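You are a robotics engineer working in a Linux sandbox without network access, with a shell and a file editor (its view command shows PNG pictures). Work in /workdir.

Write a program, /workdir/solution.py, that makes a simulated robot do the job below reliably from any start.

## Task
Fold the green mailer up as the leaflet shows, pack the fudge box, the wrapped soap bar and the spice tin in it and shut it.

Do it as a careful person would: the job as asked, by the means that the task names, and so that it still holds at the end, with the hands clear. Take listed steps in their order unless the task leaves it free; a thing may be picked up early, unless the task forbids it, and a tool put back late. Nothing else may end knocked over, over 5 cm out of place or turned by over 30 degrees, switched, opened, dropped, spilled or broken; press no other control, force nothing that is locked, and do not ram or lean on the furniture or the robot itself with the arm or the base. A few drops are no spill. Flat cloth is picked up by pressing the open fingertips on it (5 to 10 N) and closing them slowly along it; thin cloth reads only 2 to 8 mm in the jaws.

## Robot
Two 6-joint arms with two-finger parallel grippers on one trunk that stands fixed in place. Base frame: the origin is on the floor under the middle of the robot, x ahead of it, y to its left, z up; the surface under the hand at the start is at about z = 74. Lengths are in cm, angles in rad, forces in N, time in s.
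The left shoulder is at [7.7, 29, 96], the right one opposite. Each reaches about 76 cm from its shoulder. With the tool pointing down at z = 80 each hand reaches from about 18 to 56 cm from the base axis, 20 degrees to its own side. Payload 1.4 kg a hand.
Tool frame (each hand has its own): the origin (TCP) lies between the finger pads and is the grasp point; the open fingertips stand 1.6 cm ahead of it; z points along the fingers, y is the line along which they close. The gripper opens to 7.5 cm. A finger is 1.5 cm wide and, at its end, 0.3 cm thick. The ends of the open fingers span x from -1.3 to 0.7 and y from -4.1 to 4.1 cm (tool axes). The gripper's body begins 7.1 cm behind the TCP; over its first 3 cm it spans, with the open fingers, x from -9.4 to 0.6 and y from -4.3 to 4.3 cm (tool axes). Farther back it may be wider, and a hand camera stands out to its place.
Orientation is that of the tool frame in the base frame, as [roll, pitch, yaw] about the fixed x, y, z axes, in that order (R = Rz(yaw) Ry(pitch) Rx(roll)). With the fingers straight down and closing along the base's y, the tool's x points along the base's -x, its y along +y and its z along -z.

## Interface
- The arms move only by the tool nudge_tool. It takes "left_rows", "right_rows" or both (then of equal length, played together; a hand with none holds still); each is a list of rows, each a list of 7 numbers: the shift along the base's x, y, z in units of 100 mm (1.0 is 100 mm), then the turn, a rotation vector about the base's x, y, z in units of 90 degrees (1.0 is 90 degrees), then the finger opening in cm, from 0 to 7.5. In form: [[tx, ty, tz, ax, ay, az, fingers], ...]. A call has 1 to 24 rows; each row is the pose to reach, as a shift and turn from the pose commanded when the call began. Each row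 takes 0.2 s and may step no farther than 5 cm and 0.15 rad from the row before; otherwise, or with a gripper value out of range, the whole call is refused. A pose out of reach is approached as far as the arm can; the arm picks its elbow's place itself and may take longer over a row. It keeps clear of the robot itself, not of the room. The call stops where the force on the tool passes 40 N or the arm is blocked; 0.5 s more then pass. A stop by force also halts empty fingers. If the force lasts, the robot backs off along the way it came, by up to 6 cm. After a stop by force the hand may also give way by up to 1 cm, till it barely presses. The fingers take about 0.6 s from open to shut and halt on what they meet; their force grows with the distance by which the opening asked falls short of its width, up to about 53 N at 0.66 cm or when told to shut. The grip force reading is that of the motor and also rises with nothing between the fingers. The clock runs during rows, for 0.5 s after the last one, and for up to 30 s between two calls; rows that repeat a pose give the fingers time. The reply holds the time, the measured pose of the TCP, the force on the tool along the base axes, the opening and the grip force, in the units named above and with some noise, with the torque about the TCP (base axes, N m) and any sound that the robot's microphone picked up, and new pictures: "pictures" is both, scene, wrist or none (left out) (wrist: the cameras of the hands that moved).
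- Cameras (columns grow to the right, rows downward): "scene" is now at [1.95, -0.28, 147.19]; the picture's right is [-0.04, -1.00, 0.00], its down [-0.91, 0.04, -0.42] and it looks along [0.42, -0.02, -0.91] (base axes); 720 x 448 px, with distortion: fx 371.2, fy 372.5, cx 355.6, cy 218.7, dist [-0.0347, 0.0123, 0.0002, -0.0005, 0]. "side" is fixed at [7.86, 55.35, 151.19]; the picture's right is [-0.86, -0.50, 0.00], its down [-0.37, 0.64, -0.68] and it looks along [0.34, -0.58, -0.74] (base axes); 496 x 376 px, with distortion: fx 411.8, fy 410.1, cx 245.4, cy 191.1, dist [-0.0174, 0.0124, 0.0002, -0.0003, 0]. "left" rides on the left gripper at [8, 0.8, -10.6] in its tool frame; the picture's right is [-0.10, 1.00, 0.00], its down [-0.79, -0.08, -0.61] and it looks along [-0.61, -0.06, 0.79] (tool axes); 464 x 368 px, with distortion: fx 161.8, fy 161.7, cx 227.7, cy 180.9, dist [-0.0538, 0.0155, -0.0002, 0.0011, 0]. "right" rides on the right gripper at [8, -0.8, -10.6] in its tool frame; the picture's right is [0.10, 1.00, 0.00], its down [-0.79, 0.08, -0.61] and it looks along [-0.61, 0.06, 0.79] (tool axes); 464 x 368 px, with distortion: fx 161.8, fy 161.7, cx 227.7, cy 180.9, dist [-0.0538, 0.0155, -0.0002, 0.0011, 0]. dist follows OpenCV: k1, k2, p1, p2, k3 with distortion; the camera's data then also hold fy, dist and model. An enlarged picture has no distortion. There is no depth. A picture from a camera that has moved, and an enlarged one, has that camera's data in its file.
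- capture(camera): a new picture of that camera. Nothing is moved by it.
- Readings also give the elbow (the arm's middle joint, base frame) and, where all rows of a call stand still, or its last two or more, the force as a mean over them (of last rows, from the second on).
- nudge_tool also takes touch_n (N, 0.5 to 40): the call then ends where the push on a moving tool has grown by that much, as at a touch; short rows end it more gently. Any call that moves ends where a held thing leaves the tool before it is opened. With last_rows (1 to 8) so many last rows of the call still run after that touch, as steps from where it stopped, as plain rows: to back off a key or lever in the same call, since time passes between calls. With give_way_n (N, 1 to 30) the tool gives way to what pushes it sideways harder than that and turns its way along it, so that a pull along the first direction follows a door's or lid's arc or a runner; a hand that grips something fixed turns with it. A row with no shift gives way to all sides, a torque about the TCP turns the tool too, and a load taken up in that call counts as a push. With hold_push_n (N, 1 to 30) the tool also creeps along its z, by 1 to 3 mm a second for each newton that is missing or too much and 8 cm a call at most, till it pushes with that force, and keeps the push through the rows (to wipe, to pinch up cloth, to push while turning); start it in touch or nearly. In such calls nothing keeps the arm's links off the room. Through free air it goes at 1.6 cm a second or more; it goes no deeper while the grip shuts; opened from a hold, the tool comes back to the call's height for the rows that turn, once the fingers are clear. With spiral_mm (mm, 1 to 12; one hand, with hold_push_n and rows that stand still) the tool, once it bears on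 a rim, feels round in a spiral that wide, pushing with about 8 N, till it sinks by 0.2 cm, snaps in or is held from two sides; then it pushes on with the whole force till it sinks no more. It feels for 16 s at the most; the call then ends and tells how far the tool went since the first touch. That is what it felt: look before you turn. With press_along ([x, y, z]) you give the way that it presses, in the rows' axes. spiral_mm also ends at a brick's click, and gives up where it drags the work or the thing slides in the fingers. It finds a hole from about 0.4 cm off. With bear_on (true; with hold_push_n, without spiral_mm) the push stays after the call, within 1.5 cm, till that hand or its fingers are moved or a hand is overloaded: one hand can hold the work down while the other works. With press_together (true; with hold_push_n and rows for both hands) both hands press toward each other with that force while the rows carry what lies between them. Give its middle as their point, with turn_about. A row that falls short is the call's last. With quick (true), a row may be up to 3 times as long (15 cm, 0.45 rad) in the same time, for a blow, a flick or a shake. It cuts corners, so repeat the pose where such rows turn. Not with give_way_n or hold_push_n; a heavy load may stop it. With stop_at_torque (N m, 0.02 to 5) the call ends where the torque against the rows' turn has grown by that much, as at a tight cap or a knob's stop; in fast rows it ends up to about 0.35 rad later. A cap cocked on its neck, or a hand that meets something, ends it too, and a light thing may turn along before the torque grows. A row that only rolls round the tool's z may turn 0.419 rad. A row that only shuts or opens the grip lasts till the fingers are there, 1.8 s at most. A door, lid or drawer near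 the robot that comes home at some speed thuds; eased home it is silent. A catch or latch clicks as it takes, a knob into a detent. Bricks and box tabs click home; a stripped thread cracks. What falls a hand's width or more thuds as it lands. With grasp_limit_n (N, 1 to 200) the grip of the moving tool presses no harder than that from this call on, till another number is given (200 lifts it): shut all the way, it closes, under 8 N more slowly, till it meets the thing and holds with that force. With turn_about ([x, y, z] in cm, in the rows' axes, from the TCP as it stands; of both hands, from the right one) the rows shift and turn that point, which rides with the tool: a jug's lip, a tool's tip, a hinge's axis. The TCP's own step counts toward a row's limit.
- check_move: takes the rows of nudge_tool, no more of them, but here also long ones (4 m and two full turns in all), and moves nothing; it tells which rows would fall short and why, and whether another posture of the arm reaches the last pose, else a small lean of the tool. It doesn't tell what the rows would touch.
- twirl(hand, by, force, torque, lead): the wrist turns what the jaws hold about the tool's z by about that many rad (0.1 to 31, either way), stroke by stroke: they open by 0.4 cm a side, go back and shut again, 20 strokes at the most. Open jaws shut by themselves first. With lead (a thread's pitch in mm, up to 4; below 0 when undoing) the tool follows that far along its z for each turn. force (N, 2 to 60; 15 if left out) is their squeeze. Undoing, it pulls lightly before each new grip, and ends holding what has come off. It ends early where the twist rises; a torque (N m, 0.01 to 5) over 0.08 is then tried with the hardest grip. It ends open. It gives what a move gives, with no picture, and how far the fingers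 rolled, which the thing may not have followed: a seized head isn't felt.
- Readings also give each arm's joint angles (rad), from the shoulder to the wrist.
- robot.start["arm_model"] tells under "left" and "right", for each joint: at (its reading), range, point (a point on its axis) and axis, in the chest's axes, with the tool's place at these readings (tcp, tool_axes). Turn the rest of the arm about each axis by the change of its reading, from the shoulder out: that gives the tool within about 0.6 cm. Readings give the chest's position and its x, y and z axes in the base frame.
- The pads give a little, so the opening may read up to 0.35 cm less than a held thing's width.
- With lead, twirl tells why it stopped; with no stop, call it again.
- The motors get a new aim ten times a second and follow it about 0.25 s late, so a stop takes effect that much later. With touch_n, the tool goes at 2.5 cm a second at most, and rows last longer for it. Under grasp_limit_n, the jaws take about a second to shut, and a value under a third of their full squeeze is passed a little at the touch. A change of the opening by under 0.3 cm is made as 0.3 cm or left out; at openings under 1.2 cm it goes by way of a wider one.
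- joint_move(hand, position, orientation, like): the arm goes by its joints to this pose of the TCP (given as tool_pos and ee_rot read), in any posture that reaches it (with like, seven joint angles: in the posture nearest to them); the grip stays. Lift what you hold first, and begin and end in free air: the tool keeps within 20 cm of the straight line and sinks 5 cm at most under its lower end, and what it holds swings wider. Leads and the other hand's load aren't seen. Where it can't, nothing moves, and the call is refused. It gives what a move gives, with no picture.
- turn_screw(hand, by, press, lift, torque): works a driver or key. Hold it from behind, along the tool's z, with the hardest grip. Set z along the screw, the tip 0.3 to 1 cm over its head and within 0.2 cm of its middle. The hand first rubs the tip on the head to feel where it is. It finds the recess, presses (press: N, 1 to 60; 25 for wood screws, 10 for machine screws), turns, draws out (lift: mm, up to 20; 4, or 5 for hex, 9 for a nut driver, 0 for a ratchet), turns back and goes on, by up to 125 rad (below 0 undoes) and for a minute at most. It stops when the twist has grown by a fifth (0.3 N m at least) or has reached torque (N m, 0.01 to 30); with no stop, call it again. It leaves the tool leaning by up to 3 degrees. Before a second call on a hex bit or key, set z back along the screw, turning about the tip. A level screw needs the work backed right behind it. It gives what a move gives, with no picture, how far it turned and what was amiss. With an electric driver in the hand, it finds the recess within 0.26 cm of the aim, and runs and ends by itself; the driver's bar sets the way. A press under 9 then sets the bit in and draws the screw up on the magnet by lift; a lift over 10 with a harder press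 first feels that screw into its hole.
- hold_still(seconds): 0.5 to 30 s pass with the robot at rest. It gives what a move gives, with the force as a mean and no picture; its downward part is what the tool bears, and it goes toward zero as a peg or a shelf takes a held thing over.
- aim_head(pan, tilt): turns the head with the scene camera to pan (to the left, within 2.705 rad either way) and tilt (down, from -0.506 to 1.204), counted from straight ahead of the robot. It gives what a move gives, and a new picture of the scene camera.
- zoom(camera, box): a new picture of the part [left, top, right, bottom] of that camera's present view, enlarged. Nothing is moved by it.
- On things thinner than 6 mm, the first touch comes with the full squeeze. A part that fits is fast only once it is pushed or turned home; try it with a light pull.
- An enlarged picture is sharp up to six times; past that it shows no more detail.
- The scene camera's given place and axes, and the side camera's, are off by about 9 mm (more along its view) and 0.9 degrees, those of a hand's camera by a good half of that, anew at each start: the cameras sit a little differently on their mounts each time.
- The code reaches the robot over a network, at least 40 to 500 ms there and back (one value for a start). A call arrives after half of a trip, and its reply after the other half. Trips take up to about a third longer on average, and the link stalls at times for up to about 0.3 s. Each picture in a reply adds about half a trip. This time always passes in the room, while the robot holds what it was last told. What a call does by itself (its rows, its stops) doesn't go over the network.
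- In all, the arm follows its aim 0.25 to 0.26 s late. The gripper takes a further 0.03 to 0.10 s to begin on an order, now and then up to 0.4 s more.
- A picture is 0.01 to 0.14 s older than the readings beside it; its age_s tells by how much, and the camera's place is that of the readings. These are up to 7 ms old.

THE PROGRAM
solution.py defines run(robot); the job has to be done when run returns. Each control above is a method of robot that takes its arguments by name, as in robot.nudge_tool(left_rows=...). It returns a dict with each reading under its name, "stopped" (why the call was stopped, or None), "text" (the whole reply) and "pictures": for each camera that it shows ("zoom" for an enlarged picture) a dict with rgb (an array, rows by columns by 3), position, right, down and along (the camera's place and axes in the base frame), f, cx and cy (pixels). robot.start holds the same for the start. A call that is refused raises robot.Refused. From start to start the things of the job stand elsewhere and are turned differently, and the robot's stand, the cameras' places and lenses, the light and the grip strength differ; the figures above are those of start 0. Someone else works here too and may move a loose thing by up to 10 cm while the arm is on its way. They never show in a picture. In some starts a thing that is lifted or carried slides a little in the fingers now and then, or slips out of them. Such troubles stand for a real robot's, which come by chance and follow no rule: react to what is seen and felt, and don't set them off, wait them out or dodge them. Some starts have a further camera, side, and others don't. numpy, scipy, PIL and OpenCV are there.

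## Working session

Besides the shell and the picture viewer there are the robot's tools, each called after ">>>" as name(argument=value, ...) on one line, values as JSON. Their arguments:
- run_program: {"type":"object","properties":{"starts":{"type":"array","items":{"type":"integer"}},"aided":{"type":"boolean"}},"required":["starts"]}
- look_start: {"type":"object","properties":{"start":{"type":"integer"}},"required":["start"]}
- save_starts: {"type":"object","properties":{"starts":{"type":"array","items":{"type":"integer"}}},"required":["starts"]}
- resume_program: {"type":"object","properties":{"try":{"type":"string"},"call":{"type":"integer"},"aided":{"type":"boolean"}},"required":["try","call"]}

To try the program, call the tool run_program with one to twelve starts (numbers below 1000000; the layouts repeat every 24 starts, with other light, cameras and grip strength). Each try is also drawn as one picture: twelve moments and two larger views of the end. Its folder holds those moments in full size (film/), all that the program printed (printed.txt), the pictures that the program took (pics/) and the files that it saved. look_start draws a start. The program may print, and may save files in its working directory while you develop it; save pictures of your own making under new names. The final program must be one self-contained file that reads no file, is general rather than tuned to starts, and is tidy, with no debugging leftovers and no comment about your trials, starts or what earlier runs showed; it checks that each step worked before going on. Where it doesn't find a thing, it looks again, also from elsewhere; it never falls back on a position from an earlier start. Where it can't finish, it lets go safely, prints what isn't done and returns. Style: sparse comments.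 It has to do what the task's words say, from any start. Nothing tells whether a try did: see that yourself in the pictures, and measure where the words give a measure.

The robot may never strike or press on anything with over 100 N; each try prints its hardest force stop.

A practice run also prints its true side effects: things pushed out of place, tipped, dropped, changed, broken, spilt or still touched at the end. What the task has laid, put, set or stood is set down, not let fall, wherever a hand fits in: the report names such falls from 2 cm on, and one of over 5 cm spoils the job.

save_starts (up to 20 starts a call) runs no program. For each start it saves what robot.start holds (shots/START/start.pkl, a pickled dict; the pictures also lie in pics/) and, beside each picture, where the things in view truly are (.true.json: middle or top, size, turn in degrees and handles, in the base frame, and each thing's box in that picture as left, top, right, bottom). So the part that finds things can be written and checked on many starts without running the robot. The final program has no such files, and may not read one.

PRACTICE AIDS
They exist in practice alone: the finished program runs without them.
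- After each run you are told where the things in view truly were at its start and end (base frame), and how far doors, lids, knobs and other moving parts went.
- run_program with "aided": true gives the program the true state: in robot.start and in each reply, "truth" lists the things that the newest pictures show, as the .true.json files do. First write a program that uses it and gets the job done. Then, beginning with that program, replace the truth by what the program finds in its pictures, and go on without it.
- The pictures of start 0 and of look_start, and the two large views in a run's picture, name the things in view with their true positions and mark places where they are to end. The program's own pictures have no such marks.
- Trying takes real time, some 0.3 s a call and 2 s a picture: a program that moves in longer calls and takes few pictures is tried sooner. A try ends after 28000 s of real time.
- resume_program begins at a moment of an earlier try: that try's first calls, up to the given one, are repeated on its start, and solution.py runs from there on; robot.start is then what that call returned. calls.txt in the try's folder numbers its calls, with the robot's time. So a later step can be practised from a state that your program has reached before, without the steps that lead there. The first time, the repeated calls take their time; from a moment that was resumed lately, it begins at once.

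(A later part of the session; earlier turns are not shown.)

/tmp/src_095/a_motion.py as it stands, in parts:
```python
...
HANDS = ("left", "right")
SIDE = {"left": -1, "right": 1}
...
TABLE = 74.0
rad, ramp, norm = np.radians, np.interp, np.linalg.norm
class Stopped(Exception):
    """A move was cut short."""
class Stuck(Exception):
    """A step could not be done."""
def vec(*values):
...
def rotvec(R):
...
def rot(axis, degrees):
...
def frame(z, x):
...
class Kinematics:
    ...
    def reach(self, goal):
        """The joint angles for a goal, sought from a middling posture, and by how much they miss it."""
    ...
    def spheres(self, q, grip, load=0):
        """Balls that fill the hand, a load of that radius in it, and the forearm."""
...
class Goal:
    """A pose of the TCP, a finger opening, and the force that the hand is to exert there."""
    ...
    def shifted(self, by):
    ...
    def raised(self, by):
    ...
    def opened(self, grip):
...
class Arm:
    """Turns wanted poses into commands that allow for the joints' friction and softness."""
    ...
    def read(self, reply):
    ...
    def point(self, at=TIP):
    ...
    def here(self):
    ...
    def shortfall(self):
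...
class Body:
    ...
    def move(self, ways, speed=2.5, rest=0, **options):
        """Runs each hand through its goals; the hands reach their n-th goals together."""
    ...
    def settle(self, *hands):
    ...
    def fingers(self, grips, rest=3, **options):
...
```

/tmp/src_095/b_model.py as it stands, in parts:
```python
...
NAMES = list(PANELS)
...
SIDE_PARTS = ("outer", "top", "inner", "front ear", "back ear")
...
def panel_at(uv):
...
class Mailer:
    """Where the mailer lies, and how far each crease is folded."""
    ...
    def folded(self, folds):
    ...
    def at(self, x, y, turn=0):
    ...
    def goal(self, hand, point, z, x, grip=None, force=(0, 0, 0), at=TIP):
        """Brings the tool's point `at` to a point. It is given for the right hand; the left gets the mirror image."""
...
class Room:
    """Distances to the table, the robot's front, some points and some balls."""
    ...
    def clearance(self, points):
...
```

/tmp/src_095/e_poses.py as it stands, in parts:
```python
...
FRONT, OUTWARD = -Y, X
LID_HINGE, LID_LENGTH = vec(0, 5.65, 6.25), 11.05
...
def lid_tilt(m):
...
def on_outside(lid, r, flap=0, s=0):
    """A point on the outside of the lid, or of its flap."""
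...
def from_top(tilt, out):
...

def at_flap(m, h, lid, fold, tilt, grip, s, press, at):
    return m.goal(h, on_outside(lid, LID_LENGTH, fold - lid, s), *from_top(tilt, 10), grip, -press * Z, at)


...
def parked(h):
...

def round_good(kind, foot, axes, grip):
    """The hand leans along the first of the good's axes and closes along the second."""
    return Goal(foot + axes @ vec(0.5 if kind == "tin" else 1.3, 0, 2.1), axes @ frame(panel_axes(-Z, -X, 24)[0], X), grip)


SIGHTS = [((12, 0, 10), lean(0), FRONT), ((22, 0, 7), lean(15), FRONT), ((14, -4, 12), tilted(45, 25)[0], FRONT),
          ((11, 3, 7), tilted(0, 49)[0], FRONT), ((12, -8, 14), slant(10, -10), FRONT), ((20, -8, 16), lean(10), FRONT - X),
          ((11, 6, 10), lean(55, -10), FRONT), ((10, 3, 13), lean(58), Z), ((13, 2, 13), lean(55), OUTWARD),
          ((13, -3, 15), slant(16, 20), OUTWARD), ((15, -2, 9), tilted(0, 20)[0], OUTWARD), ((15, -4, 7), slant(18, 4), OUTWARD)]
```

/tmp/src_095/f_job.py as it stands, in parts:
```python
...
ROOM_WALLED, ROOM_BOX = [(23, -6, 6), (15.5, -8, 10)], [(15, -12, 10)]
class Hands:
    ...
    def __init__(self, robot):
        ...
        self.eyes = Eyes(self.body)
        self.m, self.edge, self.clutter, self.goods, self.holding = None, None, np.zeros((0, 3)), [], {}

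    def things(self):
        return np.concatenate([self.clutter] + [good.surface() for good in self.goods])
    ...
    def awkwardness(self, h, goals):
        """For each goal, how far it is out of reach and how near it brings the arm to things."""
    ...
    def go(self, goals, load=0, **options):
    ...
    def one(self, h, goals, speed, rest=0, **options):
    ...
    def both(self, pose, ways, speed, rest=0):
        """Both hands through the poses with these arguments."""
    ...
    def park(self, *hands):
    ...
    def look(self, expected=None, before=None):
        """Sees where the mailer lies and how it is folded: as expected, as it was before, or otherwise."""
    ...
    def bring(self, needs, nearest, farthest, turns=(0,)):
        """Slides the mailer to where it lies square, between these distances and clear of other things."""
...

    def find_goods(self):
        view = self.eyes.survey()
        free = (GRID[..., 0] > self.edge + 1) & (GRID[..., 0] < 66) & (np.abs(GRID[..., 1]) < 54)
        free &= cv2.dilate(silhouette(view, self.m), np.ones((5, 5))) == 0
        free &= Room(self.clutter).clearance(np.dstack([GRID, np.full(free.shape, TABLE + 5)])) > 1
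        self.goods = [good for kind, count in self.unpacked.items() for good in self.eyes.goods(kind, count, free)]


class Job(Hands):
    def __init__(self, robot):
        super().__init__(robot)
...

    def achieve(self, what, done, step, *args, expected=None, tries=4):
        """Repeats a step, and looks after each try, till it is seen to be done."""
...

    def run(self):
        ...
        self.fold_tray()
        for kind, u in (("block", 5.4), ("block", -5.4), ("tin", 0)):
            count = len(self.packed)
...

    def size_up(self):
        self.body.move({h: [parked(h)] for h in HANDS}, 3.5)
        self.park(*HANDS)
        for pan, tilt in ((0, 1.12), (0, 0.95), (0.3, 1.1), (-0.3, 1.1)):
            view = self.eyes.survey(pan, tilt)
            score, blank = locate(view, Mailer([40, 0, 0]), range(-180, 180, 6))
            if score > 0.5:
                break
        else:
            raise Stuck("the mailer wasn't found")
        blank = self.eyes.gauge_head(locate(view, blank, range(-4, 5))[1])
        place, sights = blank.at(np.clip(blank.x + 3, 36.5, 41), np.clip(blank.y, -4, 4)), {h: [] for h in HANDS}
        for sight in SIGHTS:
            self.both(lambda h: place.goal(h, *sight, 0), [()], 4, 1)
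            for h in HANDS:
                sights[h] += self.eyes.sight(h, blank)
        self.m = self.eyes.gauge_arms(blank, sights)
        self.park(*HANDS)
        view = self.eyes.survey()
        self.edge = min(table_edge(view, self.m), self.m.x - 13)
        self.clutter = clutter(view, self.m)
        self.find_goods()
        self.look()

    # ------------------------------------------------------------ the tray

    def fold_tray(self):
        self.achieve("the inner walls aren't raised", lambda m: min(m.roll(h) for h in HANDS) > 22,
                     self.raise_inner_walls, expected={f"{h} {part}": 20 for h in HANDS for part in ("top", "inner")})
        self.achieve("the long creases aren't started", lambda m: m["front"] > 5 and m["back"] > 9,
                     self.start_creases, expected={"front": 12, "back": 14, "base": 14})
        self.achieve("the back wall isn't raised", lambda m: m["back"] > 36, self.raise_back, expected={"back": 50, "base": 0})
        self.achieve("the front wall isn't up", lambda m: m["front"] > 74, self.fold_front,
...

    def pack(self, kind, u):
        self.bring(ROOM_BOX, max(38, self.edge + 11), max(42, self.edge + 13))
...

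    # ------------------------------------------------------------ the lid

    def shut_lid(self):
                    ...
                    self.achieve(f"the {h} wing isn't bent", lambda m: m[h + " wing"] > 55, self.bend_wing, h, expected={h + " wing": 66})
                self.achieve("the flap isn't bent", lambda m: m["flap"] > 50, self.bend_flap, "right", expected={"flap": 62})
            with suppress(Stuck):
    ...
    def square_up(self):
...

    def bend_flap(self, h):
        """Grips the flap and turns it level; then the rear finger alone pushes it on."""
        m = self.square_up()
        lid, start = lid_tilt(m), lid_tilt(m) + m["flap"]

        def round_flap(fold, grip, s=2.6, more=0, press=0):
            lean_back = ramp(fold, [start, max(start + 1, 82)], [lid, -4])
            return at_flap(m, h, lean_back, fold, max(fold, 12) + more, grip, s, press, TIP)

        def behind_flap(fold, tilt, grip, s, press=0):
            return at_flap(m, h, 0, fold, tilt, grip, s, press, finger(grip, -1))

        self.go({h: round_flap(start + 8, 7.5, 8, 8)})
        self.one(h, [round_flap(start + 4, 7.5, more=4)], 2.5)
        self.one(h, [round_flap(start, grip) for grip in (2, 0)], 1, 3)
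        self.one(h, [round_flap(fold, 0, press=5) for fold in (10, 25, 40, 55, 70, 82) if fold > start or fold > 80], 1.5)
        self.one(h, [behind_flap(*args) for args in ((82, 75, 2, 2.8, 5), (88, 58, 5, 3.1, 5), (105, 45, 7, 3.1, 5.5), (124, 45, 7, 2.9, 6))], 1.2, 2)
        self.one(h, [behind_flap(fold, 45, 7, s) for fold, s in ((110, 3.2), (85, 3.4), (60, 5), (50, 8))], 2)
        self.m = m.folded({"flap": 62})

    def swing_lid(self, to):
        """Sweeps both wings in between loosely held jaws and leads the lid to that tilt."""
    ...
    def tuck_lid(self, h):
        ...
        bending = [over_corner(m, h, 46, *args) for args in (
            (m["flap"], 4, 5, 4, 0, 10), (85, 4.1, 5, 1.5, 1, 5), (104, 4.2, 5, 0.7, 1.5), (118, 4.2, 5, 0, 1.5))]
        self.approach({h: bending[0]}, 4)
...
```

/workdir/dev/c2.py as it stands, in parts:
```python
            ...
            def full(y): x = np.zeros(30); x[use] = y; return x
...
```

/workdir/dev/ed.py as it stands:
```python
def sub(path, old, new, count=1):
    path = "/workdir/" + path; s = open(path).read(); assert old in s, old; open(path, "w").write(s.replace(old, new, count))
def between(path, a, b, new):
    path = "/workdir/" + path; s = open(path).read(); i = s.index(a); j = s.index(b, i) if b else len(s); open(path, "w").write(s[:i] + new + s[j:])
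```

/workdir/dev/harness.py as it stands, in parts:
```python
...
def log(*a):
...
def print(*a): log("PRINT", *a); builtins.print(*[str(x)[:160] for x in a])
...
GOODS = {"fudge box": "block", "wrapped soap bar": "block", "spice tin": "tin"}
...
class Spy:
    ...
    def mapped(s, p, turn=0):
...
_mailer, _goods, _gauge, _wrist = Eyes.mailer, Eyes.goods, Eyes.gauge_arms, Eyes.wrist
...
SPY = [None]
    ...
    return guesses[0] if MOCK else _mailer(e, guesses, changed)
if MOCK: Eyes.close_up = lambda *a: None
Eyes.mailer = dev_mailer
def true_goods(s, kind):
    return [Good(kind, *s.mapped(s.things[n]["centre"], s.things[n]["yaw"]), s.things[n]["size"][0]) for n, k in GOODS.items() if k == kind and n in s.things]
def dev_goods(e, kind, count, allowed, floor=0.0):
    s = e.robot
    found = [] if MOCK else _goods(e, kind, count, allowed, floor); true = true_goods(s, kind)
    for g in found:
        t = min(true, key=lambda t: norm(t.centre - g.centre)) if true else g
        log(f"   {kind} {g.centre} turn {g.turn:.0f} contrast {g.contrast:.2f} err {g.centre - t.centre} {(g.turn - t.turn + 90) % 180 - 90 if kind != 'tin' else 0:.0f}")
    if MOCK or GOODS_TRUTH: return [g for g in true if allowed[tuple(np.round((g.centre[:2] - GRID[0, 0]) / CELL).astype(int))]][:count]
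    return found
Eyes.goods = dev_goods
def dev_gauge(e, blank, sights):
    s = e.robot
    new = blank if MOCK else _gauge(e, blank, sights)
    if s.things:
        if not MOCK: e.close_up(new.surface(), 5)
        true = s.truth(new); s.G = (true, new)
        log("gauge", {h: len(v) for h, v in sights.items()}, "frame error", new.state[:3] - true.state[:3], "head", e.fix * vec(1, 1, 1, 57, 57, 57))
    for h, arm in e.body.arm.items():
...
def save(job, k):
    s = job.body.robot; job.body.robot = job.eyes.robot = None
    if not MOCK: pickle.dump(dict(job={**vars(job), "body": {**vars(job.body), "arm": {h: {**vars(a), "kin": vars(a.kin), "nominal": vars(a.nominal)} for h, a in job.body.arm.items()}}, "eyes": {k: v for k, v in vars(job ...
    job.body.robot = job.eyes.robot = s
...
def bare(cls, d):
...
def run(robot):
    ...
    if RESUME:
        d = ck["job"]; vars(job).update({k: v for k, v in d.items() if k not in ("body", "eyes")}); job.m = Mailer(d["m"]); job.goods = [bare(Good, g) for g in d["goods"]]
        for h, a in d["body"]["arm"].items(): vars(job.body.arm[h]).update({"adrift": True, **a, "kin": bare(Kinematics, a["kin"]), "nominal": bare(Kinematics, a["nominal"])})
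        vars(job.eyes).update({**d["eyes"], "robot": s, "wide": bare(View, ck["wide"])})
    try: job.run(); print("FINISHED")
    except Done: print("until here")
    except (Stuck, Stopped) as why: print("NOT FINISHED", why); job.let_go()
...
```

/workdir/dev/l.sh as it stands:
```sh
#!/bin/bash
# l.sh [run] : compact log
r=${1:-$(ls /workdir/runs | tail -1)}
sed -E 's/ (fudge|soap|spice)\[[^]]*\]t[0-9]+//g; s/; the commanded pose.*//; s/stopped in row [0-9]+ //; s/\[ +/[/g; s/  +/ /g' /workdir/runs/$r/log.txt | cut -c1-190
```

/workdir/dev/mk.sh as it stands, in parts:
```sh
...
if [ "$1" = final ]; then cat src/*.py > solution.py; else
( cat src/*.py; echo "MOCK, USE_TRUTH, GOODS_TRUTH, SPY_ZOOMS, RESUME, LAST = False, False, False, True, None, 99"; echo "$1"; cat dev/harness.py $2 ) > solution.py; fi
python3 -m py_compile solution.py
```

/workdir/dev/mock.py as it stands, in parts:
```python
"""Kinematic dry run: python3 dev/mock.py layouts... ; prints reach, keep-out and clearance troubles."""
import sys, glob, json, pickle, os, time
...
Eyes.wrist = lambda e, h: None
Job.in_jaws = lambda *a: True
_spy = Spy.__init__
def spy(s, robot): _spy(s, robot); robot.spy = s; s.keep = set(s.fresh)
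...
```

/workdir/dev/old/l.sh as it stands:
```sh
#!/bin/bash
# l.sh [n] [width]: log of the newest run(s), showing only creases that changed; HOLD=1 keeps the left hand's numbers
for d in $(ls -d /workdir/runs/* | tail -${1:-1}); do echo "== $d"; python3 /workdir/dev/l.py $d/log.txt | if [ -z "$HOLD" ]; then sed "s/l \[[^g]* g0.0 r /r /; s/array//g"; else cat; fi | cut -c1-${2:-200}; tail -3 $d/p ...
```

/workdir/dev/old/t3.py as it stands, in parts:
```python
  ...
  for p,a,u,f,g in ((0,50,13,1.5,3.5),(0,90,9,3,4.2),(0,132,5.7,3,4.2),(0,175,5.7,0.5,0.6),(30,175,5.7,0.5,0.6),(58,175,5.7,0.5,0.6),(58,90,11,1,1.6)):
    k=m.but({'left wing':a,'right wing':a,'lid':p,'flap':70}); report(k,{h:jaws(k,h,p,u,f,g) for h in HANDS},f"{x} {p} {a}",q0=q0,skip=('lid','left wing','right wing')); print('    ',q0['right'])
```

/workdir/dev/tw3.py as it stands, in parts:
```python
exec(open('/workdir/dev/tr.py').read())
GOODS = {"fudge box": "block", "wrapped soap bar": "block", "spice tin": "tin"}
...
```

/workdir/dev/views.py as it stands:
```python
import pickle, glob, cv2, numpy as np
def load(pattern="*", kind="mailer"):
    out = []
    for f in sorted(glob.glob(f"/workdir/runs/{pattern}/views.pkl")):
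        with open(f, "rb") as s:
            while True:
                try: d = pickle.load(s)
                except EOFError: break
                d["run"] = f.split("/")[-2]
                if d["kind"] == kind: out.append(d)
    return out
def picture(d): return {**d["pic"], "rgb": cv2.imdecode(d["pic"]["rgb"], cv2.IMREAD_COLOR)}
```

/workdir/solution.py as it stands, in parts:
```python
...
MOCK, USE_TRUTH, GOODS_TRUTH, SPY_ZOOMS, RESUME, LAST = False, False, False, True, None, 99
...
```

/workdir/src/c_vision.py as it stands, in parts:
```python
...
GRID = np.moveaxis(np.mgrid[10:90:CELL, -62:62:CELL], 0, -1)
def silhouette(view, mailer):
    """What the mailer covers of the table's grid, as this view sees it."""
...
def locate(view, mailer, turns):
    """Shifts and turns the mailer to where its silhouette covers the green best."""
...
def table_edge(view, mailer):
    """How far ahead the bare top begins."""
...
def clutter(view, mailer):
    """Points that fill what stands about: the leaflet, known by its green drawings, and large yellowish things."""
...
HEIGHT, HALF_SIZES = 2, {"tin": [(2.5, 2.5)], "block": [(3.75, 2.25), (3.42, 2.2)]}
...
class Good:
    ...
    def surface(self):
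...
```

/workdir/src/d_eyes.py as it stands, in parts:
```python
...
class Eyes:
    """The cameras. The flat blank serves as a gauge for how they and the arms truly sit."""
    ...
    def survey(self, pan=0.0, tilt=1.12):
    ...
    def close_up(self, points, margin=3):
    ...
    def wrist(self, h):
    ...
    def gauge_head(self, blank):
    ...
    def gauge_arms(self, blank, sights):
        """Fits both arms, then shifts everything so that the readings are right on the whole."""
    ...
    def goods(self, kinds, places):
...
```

```bash
cd /workdir && python3 - <<'EOF'
exec(open("dev/ed.py").read())
J = "src/f_job.py"
between(J, "    def find_goods(self):", "    def achieve(", '''    def find_goods(self):
        view = self.eyes.survey()
        free = (GRID[..., 0] > self.edge + 1) & (GRID[..., 0] < 66) & (np.abs(GRID[..., 1]) < 56)
        free &= cv2.dilate(silhouette(view, self.m), np.ones((5, 5))) == 0
        free &= Room(self.clutter).clearance(np.dstack([GRID, np.full(free.shape, TABLE + 5)])) > 1
        self.goods = self.eyes.goods(self.unpacked, GRID[::2, ::2][free[::2, ::2]])


class Job(Hands):
''')
sub(J, '''np.zeros((0, 3)), [], {}
''', '''np.zeros((0, 3)), [], {}
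        self.unpacked = ["block", "block", "tin"]
''')
between(J, '''        for kind, u in (("block", 5.4)''', "    def size_up(self)", '''        self.pack_goods()
        self.shut_lid()

''')
between(J, "    def size_up(self)", "    # ------------------------------------------------------------ the tray", '''    def size_up(self):
        self.body.move({h: [parked(h)] for h in HANDS}, 3.5)
        self.park(*HANDS)
        for _ in range(3):
            blank = self.m = self.gauge(self.find_blank())
            self.park(*HANDS)
            view = self.eyes.survey()
            self.look()
            if norm((self.m.state - blank.state)[:3] * (1, 1, 0.3)) < 0.8:
                break
        self.edge = min(table_edge(view, self.m), self.m.x - 13)
        self.clutter = clutter(view, self.m)
        self.find_goods()

    def find_blank(self):
        for pan, tilt in ((0, 1.12), (0, 0.95), (0.3, 1.1), (-0.3, 1.1)):
            view = self.eyes.survey(pan, tilt)
            score, blank = locate(view, Mailer([40, 0, 0]), range(-180, 180, 6))
            if score > 0.5:
                return locate(view, blank, range(-4, 5))[1]
        raise Stuck("the mailer wasn't found")

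    def gauge(self, blank):
        blank = self.eyes.gauge_head(blank)
        place, sights = blank.at(np.clip(blank.x + 3, 36.5, 41), np.clip(blank.y, -4, 4)), {h: [] for h in HANDS}
        for sight in SIGHTS:
            self.both(lambda h: place.goal(h, *sight, 0), [()], 4, 1)
            for h in HANDS:
                sights[h] += self.eyes.sight(h, blank)
        return self.eyes.gauge_arms(blank, sights)

''')
between(J, "    def pack(self, kind, u):", "    # ------------------------------------------------------------ the lid", '''    def pack_goods(self):
        for kind, u in zip(list(self.unpacked), (5.4, -5.4, 0)):
            before = filling(self.eyes.near, self.m)
            self.achieve("not all goods are packed", lambda m: filling(self.eyes.near, m) > before + 9, self.pack, kind, u, tries=6)
            self.unpacked.remove(kind)

    def pack(self, kind, u):
        self.bring(ROOM_BOX, max(38, self.edge + 11), max(42, self.edge + 13))
        self.find_goods()
        found = [good for good in self.goods if good.kind == kind]
        if not found:
            return
        good = min(found, key=lambda good: good.centre[0] - 40 * min(good.support, 0.5))
        h, m, width = "left" if good.centre[1] > 0 else "right", self.m, 2 * good.half[1]
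        arm, taking = self.body.arm[h], self.pick(h, good)
        if kind == "tin":
            axes = m.R @ rot(X, 10) @ frame(Z, OUTWARD * SIDE[h])
        else:
            axes = m.R @ rot(Y, -12 * np.sign(u)) @ frame(Z, FRONT)
        centre = m.point(vec(u, 0.35, 0.85)) + axes[:, 2] * HEIGHT / 2
        laying = round_good(kind, centre, axes, 0)
        above = laying.shifted(8.5 * axes[:, 2] + m.R @ FRONT * (0 if kind == "tin" else 0.8))
        try:
            self.one(h, [taking.raised(5)], 2, carrying=True)
            self.go({h: above}, 4.2, carrying=True)
            self.body.settle(h)
            view = self.eyes.wrist(h)
            slide = slide_in_hand(view, Good(kind, good.half, arm.point((centre - laying.p) @ laying.R), axes))
            if not -2.4 < slide < 1.7:
                raise Stopped("the good is held by its end")
            shift = axes[:, 0] * np.clip(-0.8 * slide, -0.7, 1.7)
            laying, above = laying.shifted(shift), above.shifted(shift)
            self.one(h, [above, laying], 1.2, carrying=True)
            if arm.shortfall[2] < -3:
                raise Stopped("the good came down on a wall")
        except Stopped:
            if arm.width > width - 1 and "left the tool" not in self.body.heard:
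                self.put_back(h, taking)
            raise
        self.body.settle(h)
        self.body.fingers({h: width + 0.7}, grasp_limit_n=200)
        self.one(h, [above.opened(width + 0.7)], 1.5)

    def pick(self, h, good):
        self.goods.remove(good)
        arm, turns = self.body.arm[h], range(0, 360, 30 if good.kind == "tin" else 180)
        ways = [round_good(good.kind, good.centre, rot(Z, turn) @ good.axes, 7.5) for turn in turns]
        taking = ways[np.argmin(self.awkwardness(h, ways))]
        self.go({h: taking.raised(7)}, grasp_limit_n=20)
        self.one(h, [taking], 2)
        self.body.settle(h)
        if arm.shortfall[2] < -0.8:
            raise Stopped("a finger came down on something")
        self.body.fingers({h: 0}, 6)
        if abs(arm.width - 2 * good.half[1] + 0.1) > 0.45:
            raise Stopped("the good isn't gripped right")
        return taking.opened(0)

    def put_back(self, h, taking):
        self.one(h, [self.body.arm[h].here.raised(max(0.5, TABLE + 12 - self.body.arm[h].here.p[2]))], 1.5, carrying=True)
        self.go({h: taking.raised(5)}, 4.2, carrying=True)
        self.one(h, [taking], 1.2, carrying=True)

''')
sub("src/e_poses.py", '''def round_good(kind, foot, axes, grip):''', '''def round_good(kind, centre, axes, grip):''')
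sub("src/e_poses.py", '''Goal(foot + axes @ vec(0.5 if kind == "tin" else 1.3, 0, 2.1)''', '''Goal(centre + axes @ vec(0.5 if kind == "tin" else 1.3, 0, 1.1)''')
between(J, "    def bend_flap(self, h):", "    def swing_lid(", '''    def bend_flap(self, h):
        m = self.square_up()
        lid, start = lid_tilt(m), lid_tilt(m) + m["flap"]

        def round_flap(fold, grip, s=2.6, more=0, press=0):
            lean_back = ramp(fold, [start, max(start + 1, 82)], [lid, -4])
            return at_flap(m, h, lean_back, fold, max(fold, 12) + more, grip, s, press)

        self.go({h: round_flap(start + 8, 7.5, 8, 8)})
        self.one(h, [round_flap(start + 4, 7.5, more=4)], 2.5)
        self.one(h, [round_flap(start, grip) for grip in (2, 0)], 1, 3)
        self.one(h, [round_flap(fold, 0, press=5) for fold in (10, 25, 40, 55, 70, 82) if fold > start or fold > 80], 1.5, 2)
        self.one(h, [round_flap(fold, 0) for fold in (65, 45)], 1.5)
        self.body.fingers({h: 4})
        self.one(h, [round_flap(42, 4, 9)], 2)
        self.m = m.folded({"flap": 40})

''')
sub(J, '''m["flap"] > 50, self.bend_flap, "right", expected={"flap": 62})''', '''m["flap"] > 22, self.bend_flap, "right", expected={"flap": 40})''')
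sub("src/e_poses.py", '''def at_flap(m, h, lid, fold, tilt, grip, s, press, at):
    return m.goal(h, on_outside(lid, LID_LENGTH, fold - lid, s), *from_top(tilt, 10), grip, -press * Z, at)''', '''def at_flap(m, h, lid, fold, tilt, grip, s, press):
    return m.goal(h, on_outside(lid, LID_LENGTH, fold - lid, s), *from_top(tilt, 10), grip, -press * Z)''')
sub(J, '''            (m["flap"], 4, 5, 4, 0, 10), (85, 4.1''', '''            (min(m["flap"], 60), 3.8, 5, 4, 0, 10), (64, 3.9, 5, 3, 1, 8), (85, 4.1''')
H = "dev/harness.py"
between(H, "def true_goods(s, kind):", "def dev_gauge(", '''def true_goods(s, kind):
    return [Good(kind, HALF_SIZES[kind][-("soap" in n)], p, rot(Z, t)) for n, k in GOODS.items() if k == kind and n in s.things for p, t in [s.mapped(s.things[n]["centre"], s.things[n]["yaw"])]]
def dev_goods(e, kinds, places):
    s = e.robot
    found = [] if MOCK else _goods(e, kinds, places); out = []
    for g in found:
        true = true_goods(s, g.kind); t = min(true, key=lambda t: norm(t.centre - g.centre)) if true else g
        out.append(f"{g.kind}{g.centre[:2]} s{g.support:.2f} e{norm(g.centre - t.centre):.1f},{(np.degrees(rotvec(g.axes @ t.axes.T)[2]) + 90) % 180 - 90 if g.kind != 'tin' else 0:.0f}")
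    log("GOODS", len(kinds), *out)
    if MOCK: return [g for k in sorted(set(kinds)) for g in true_goods(s, k)[::-1][:kinds.count(k)]]
    return found
Eyes.goods = dev_goods
_slide, _filling = slide_in_hand, filling
def slide_in_hand(view, good):
    v = 0 if MOCK else _slide(view, good); log(f"   slide {v:.1f}"); return v
def filling(view, m):
    v = 30 * SPY[0].tried.count("14") + 30 * SPY[0].tried.count("15") + 30 * SPY[0].tried.count("16") if MOCK else _filling(view, m); log(f"   filling {v:.0f}"); return v
''')
sub(H, '''if k not in ("body", "wide")}''', '''if k not in ("body", "wide", "near")}''')
sub(H, '''job.goods = [bare(Good, g) for g in d["goods"]]
''', '''job.goods = [bare(Good, g) for g in d["goods"] if "half" in g]; job.unpacked = ["block", "block", "tin"]
''')
sub(H, '''"wide": bare(View, ck["wide"])})
''', '''"wide": bare(View, ck["wide"])})
        job.eyes.near = job.eyes.close_up(job.m.surface(), 5)
''')
sub(H, '''if MOCK: Eyes.close_up = lambda *a: None
''', '''if MOCK: Eyes.close_up = lambda *a: None; Eyes.near = None
''')
sub("dev/mock.py", "Job.in_jaws = lambda *a: True\n", "")
EOF
dev/mk.sh "RESUME=('095_start29', 20)" && python3 dev/mock.py 5 7 | grep -v "arms gap"
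```

```text
layout 5
FINISHED
steps 1 2 3 4 5 6 7 8 9 11 13 14 15 16 18 19 20 21 t 821
   cpu 18
layout 7
FINISHED
steps 1 2 3 4 5 6 7 8 9 11 13 14 15 16 18 19 20 21 t 815
   13 roll_side: right keepout 0.0
   cpu 18
```

>>> resume_program(try="095_start29", call=525, aided=true)

```text
start 29: the program ran to its end; ended at 1295 s after 32 calls; force stops 1, the hardest at 40 N; side effects: none; picture: runs/099_start29/film.png
truly, at the start (base frame, cm): green mailer middle [46.4, -3.9, 74.1], turned -71.0 degrees; fudge box middle [41.4, -41.9, 75.0], turned -70.0 degrees; green mailer inside top [46.7, -3.7, 74.3], turned -71.0 degrees; wrapped soap bar middle [53.0, -41.6, 75.0], turned -89.0 degrees; spice tin middle [50.2, 20.1, 75.0], turned -77.0 degrees; green mailer left front ear middle [34.4, 4.7, 74.1], turned to -0.0 degrees (shut 90.0, open 0.0); green mailer left wall top middle [41.1, 11.5, 74.1], turned to 0.0 degrees (shut 90.0, open 0.0); green mailer left outer wall middle [42.2, 8.3, 74.1], turned to -0.0 degrees (shut 90.0, open 0.0); green mailer left inner wall middle [40.0, 14.7, 74.1], turned to 0.0 degrees (shut 90.0, open 0.0); green mailer right front ear middle [42.2, -18.0, 74.1], turned to -0.0 degrees (shut 90.0, open 0.0); green mailer front wall middle [38.2, -6.7, 74.1], turned to 0.0 degrees (shut 90.0, open 0.0); green mailer left back ear middle [50.6, 10.3, 74.1], turned to 0.0 degrees (shut 90.0, open 0.0); green mailer right inner wall middle [52.7, -22.4, 74.1], turned to 0.0 degrees (shut 90.0, open 0.0); green mailer right wall top middle [51.7, -19.3, 74.1], turned to 0.0 degrees (shut 90.0, open 0.0); green mailer right outer wall middle [50.6, -16.1, 74.1], turned to -0.0 degrees (shut 90.0,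 open 0.0); green mailer back wall middle [54.6, -1.0, 74.1], turned to -0.0 degrees (shut 90.0, open 0.0)
truly, at the end (base frame, cm): green mailer middle [43.7, -1.7, 74.1], turned -86.0 degrees; fudge box middle [43.8, -7.0, 75.3], turned 4.0 degrees; green mailer inside top [44.1, -1.7, 74.3], turned -86.0 degrees; wrapped soap bar middle [42.9, 3.4, 75.3], turned 5.0 degrees; spice tin middle [43.3, -1.5, 75.3], turned -43.0 degrees; green mailer right lid wing middle [44.0, -10.5, 81.6], turned to 88.1 degrees (shut 90.0, open 0.0); green mailer right wall top middle [44.4, -11.2, 80.3], turned to 79.7 degrees (shut 90.0, open 0.0); green mailer right front ear middle [41.3, -11.4, 77.1], turned to 89.5 degrees (shut 90.0, open 0.0); green mailer right outer wall middle [44.4, -11.5, 77.2], turned to 89.6 degrees (shut 90.0, open 0.0); green mailer right inner wall middle [44.4, -10.8, 77.4], turned to 99.5 degrees (shut 90.0, open 0.0); green mailer left lid wing middle [42.8, 7.0, 81.6], turned to 88.1 degrees (shut 90.0, open 0.0); green mailer left wall top middle [43.1, 7.8, 80.3], turned to 89.5 degrees (shut 90.0, open 0.0); green mailer left front ear middle [39.9, 7.6, 77.1], turned to 89.5 degrees (shut 90.0, open 0.0); green mailer tuck flap middle [37.6, -2.1, 86.7], turned to 29.2 degrees (shut 90.0, open 0.0); green mailer right back ear middle [47.5, -11.0, 77.0], turned to 89.5 degrees (shut 90.0, open 0.0); green mailer left outer wall middle [43.0, 8.1, 77.2], turned to 89.6 degrees (shut 90.0, open 0.0)
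truly, parts that move: green mailer left front ear turns from 90 (shut) to 0 (open) degrees: -0 at the start, -77.1 to 172 on the way, 89.5 at the end; green mailer left wall top turns from 90 (shut) to 0 (open) degrees: 0 at the start, -1.5 to 94.1 on the way, 89.5 at the end; green mailer left outer wall turns from 90 (shut) to 0 (open) degrees: -0 at the start, -2.8 to 92.1 on the way, 89.6 at the end; green mailer left inner wall turns from 90 (shut) to 0 (open) degrees: 0 at the start, 0 to 135.7 on the way, 89.9 at the end; green mailer right front ear turns from 90 (shut) to 0 (open) degrees: -0 at the start, -77.1 to 172 on the way, 89.5 at the end; green mailer front wall turns from 90 (shut) to 0 (open) degrees: 0 at the start, 0 to 161 on the way, 89.9 at the end; green mailer left back ear turns from 90 (shut) to 0 (open) degrees: 0 at the start, -3 to 159.5 on the way, 89.5 at the end; green mailer right inner wall turns from 90 (shut) to 0 (open) degrees: 0 at the start, 0 to 137.2 on the way, 99.5 at the end
FINISHED
steps 20 21 t 1295
```

```bash
cd /workdir && dev/l.sh; ls runs/099_start29 runs/099_start29/film
```

```text
 filling 93
 filling 93
 filling 93
== 20 bend_flap ('right',) call 526 t 1214
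 [527] r[2.8 4.5 25.1] d[0.2 -0. 0.2] g7.5 | box(40.0,-1.8,-0) front=89 back=90 LT=90 LW=69 RO=90 RT=80 RI=99 RFE=90 RBE=90 RW=69
 [528] r[3.1 5.4 19.7] d[-0.1 0. 0.2] g7.5 | 
 [529] r[2.8 5.4 19.8] d[0.2 0.1 0.1] g0.2 | box(41.4,-1.9,-0) lid=5 flap=5
 [530] r[2.9 3.6 17.5] d[0.1 0.3 0.3] g0.2 | flap=76
 [531] r[2.8 4.4 19.4] d[0.2 -0.1 -0.1] g0.2 | flap=40
 [532] r[2.9 4.1 19.1] d[0.1 0.1 0.2] g4.0 | lid=1
 [533] r[3. 0.3 24.3] d[-0. -0.2 -0.2] g4.0 | 
 [534] | LO=90 LI=90 LFE=90
LOOK[535] (41.5,-1.8,-1) s0.77 left right front=88 back=88 lid=6 flap=33 LW=70 RW=68
== 21 tuck_lid ('right',) call 535 t 1238
 [536] l[18. 4.3 14.4] d[-0. -0.1 0.2] g4.5 r[18.2 4.1 14.4] d[-0.2 0. 0.2] g4.5 | LBE=90
 [537] l[13.8 3.8 12.5] d[0.2 0.5 0.5] g4.5 r[14. 3.7 12.4] d[0. 0.6 0.6] g4.5 | 
 [538] l[14. 4.5 12.6] d[0. -0.2 0.4] g4.5 r[14. 4.6 13. ] d[0. -0.3 -0.1] g4.5 | 
 [539] l[14. 4.4 12.9] d[0. -0.1 0.1] g4.5 r[13.9 4.2 13.1] d[0.1 0.1 -0.1] g4.5 | 
 [540] l[6.8 4.4 12.4] d[-0.7 -0.2 0.6] g2.1 r[6.9 4.4 12.3] d[-0.8 -0.3 0.6] g2.1 | LW=140 RW=140
 [541] l[6.6 0.1 9.6] d[-0.5 -0. 0.6] g2.1 r[6.7 0.1 9.6] d[-0.6 0. 0.6] g2.1 | box(40.8,-1.7,-1) lid=44
 [542] r[18. -0.1 11.4] d[0. -0.2 0.1] g3.6 | lid=41 RW=88
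 [544] r[3.8 -3.8 19.1] d[0.3 0.4 0.1] g6.6 | flap=38
 [545] r[3.5 -3.1 15.3] d[-0.5 0.4 0. ] g6.6 | flap=44
 [546] r[3.5 -1.9 10.4] d[-0.5 1.1 -0.5] g5.7 | box(42.7,-1.6,6) lid=58 flap=61 LW=145
 [547] l[18. -0.3 11.4] d[-0. -0.1 0.1] g3.6 | box(43.3,-1.6,4) flap=56 LW=88
 [548] r[3.2 -1.8 8.8] d[-0.2 1.1 0.6] g5.2 | lid=72 flap=42
 [549] r[3.6 -2.5 7.5] d[-0.6 1.1 1. ] g4.8 | box(43.7,-1.6,4) lid=79
 [550] r[3.9 -3.2 6.1] d[-0.9 1.2 1.2] g4.5 | lid=86
 [551] r[3.2 -3.1 7.2] d[-0.2 0.2 0.6] g5.2 | lid=82 flap=38
 [552] r[3.3 -4.3 7.1] d[-0.3 -0. 0.6] g7.5 | 
 [553] r[3.3 -4.6 6.6] d[-0.3 -0.5 0.3] g7.5 | lid=86 flap=35
 [554] r[3.3 -4.5 6.6] d[-0.3 -0.6 -0.4] g7.5 | flap=27
 [555] r[3.3 -4.3 14.2] d[-0.3 -0.3 0.2] g7.5 | lid=54
LOOK[557] (43.7,-1.7,4) s0.67 left right front=88 back=88 lid=95 flap=84 LW=72 RW=79 ERR lid:95/54 flap:84/29 LW:72/88 RW:79/88
PRINT FINISHED
PRINT steps 20 21 t 1295
runs/099_start29:
calls.txt
ck20.pkl
ck21.pkl
film
film.png
log.txt
pics
printed.txt
solution.py
views.pkl

runs/099_start29/film:
00_0s.png
01_45s.png
02_81s.png
03_138s.png
04_193s.png
05_308s.png
06_441s.png
07_647s.png
08_760s.png
09_940s.png
10_1102s.png
11_1295s.png
```

View /workdir/runs/099_start29/film.png

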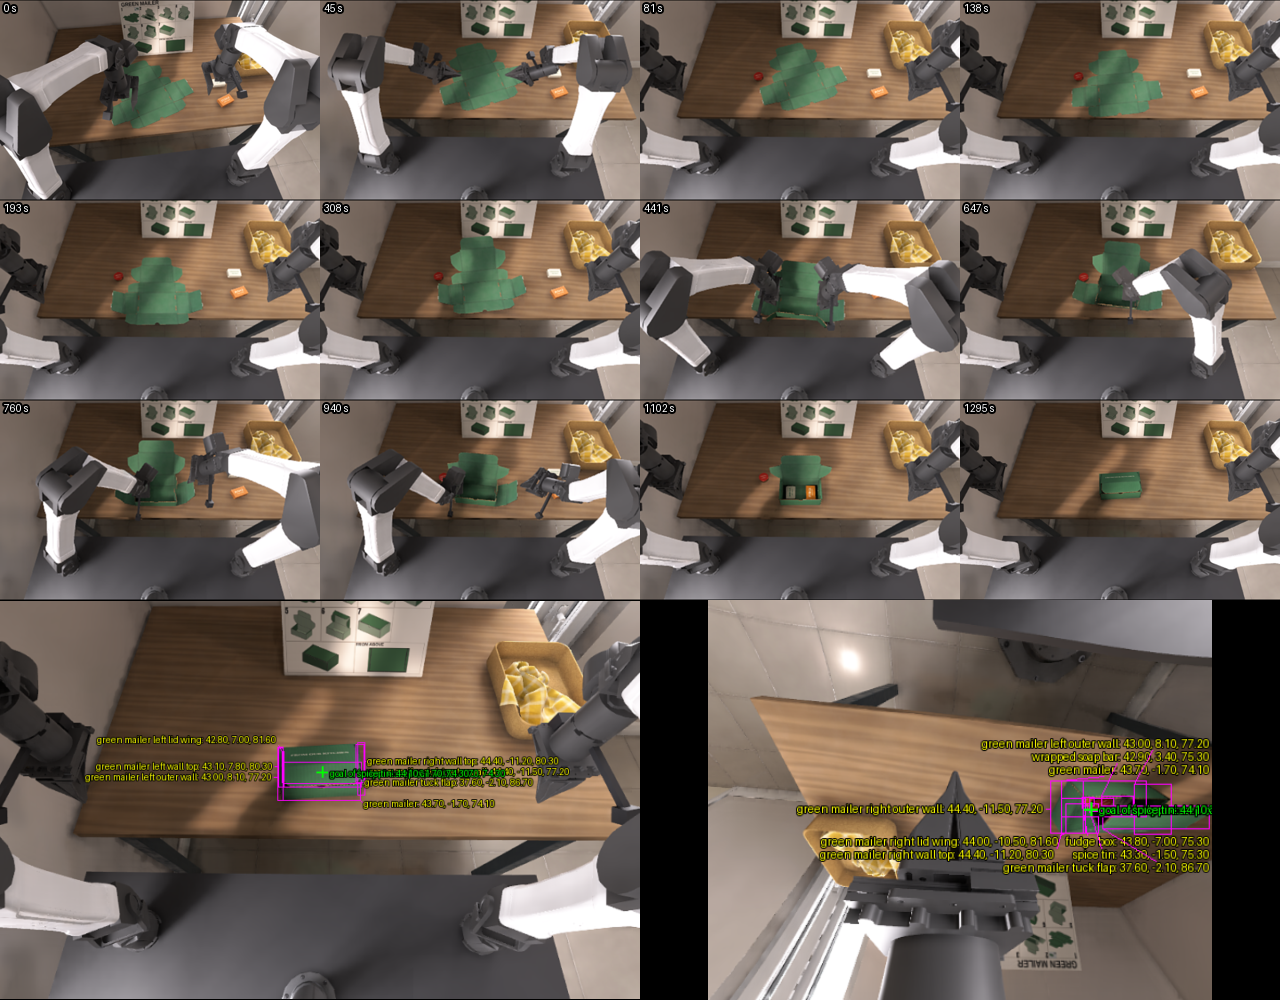

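```bash
cd /workdir
cat > dev/ik1.py <<'EOF'
exec(open('/workdir/dev/tr.py').read())
import pickle
start = pickle.load(open("/workdir/shots/5/start.pkl", "rb")); arm = Arm("right", start); kin = arm.kin
np.set_printoptions(precision=2)
print(kin.low, kin.high)
box = {f"{h} {p}": 89.5 for h in HANDS for p in SIDE_PARTS} | {"front": 90, "back": 90, "left wing": 68, "right wing": 68}
for x in (39, 43):
  for lid in (0, -15):
    for side in (10, 30, 50):
        out = []
        for fold in (0, 45, 82, 100, 115, 130):
            m = Mailer([x, 0, 0]).folded(box | {"lid": lid, "flap": fold - lid})
            g = m.goal("right", on_outside(lid, LID_LENGTH, fold - lid, 2.6), *from_top(fold, side), 0)
            q, miss = kin.reach(g); c, r = kin.spheres(q, 0)
            pts = m.folded({"flap": 0}).surface(); pts = pts[panel_at(np.mgrid[-23:23:0.6, -12:29:0.6].reshape(2, -1).T)[panel_at(np.mgrid[-23:23:0.6, -12:29:0.6].reshape(2, -1).T) >= 0] != NAMES.index("flap")]
            gap = (norm(c[:, None] - pts, axis=-1).min(1) - r).min(); front = (np.maximum(c[:, 0] - 14.5, c[:, 2] - 90) - r).min()
            out.append(f"{fold}:m{miss:.1f} g{gap:.1f} f{front:.0f} j{np.minimum(q - kin.low, kin.high - q).min():.2f}/{np.minimum(q - kin.low, kin.high - q).argmin()}")
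        print(x, lid, side, *out)
EOF
python3 dev/ik1.py
```

```text
[-2.58 -1.54  0.03 -1.54  0.03 -2.06] [3.02 2.06 3.05 1.54 3.11 2.06]
39 0 10 0:m2.7 g3.6 f17 j0.04/3 45:m0.0 g2.9 f13 j1.10/4 82:m0.0 g2.6 f2 j0.36/3 100:m14.2 g-0.3 f-0 j0.04/3 115:m45.4 g14.1 f-7 j0.04/2 130:m35.2 g16.5 f-15 j0.04/3
39 0 30 0:m0.0 g3.0 f23 j0.42/3 45:m0.0 g2.8 f13 j0.85/2 82:m0.0 g2.5 f1 j0.13/3 100:m22.0 g-0.3 f-3 j0.04/3 115:m48.2 g15.1 f-6 j0.04/2 130:m52.0 g-1.0 f12 j0.04/1
39 0 50 0:m0.0 g2.8 f22 j0.75/4 45:m0.0 g2.7 f13 j0.69/2 82:m1.0 g2.3 f3 j0.04/3 100:m25.2 g1.2 f-3 j0.04/3 115:m36.6 g18.4 f-10 j0.04/4 130:m51.2 g17.6 f-12 j0.04/4
39 -15 10 0:m10.8 g1.2 f13 j0.04/3 45:m0.0 g2.8 f15 j1.08/5 82:m0.0 g2.4 f3 j0.37/3 100:m12.2 g-1.4 f2 j0.04/3 115:m40.3 g8.4 f-5 j0.04/3 130:m41.4 g-0.3 f1 j0.04/1
39 -15 30 0:m0.0 g2.9 f21 j0.33/3 45:m0.0 g2.7 f15 j0.93/2 82:m0.0 g2.3 f3 j0.16/3 100:m18.7 g-0.9 f0 j0.04/3 115:m44.7 g13.5 f-5 j0.04/2 130:m50.6 g-0.9 f12 j0.04/1
39 -15 50 0:m0.0 g2.8 f22 j0.71/3 45:m0.0 g2.6 f13 j0.78/2 82:m0.0 g2.0 f5 j0.06/3 100:m20.2 g-0.5 f1 j0.04/3 115:m40.7 g11.8 f-5 j0.04/2 130:m52.8 g-1.8 f12 j0.04/1
43 0 10 0:m13.8 g-0.4 f11 j0.04/3 45:m0.0 g2.9 f16 j1.06/5 82:m0.0 g2.6 f4 j0.40/3 100:m10.9 g0.3 f3 j0.04/3 115:m35.9 g6.3 f-3 j0.04/3 130:m41.8 g2.2 f1 j0.04/1
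43 0 30 0:m0.0 g3.0 f20 j0.25/3 45:m0.0 g2.8 f16 j0.93/5 82:m0.0 g2.5 f4 j0.20/3 100:m16.6 g-0.6 f2 j0.04/3 115:m43.1 g15.6 f-5 j0.04/2 130:m46.9 g24.5 f-14 j0.04/0
43 0 50 0:m0.0 g2.8 f22 j0.66/3 45:m0.0 g2.7 f14 j0.83/2 82:m0.0 g2.4 f5 j0.10/3 100:m17.3 g-0.5 f3 j0.04/3 115:m39.2 g13.1 f-4 j0.04/2 130:m52.6 g-2.2 f12 j0.04/1
43 -15 10 0:m15.7 g-2.9 f11 j0.04/3 45:m0.0 g2.8 f17 j1.02/5 82:m0.0 g2.4 f6 j0.42/3 100:m8.9 g-1.2 f5 j0.04/3 115:m28.5 g-0.9 f2 j0.04/3 130:m42.0 g0.7 f2 j0.04/1
43 -15 30 0:m4.1 g0.1 f13 j0.04/3 45:m0.0 g2.7 f16 j0.91/5 82:m0.0 g2.3 f5 j0.24/3 100:m13.5 g-1.4 f5 j0.04/3 115:m40.8 g12.5 f-5 j0.04/3 130:m48.9 g-1.0 f12 j0.04/1
43 -15 50 0:m0.0 g2.8 f21 j0.55/3 45:m0.0 g2.6 f15 j0.85/5 82:m0.0 g2.0 f7 j0.16/3 100:m13.3 g-0.4 f7 j0.04/3 115:m33.5 g6.0 f-0 j0.04/3 130:m50.8 g-2.1 f12 j0.04/1
```

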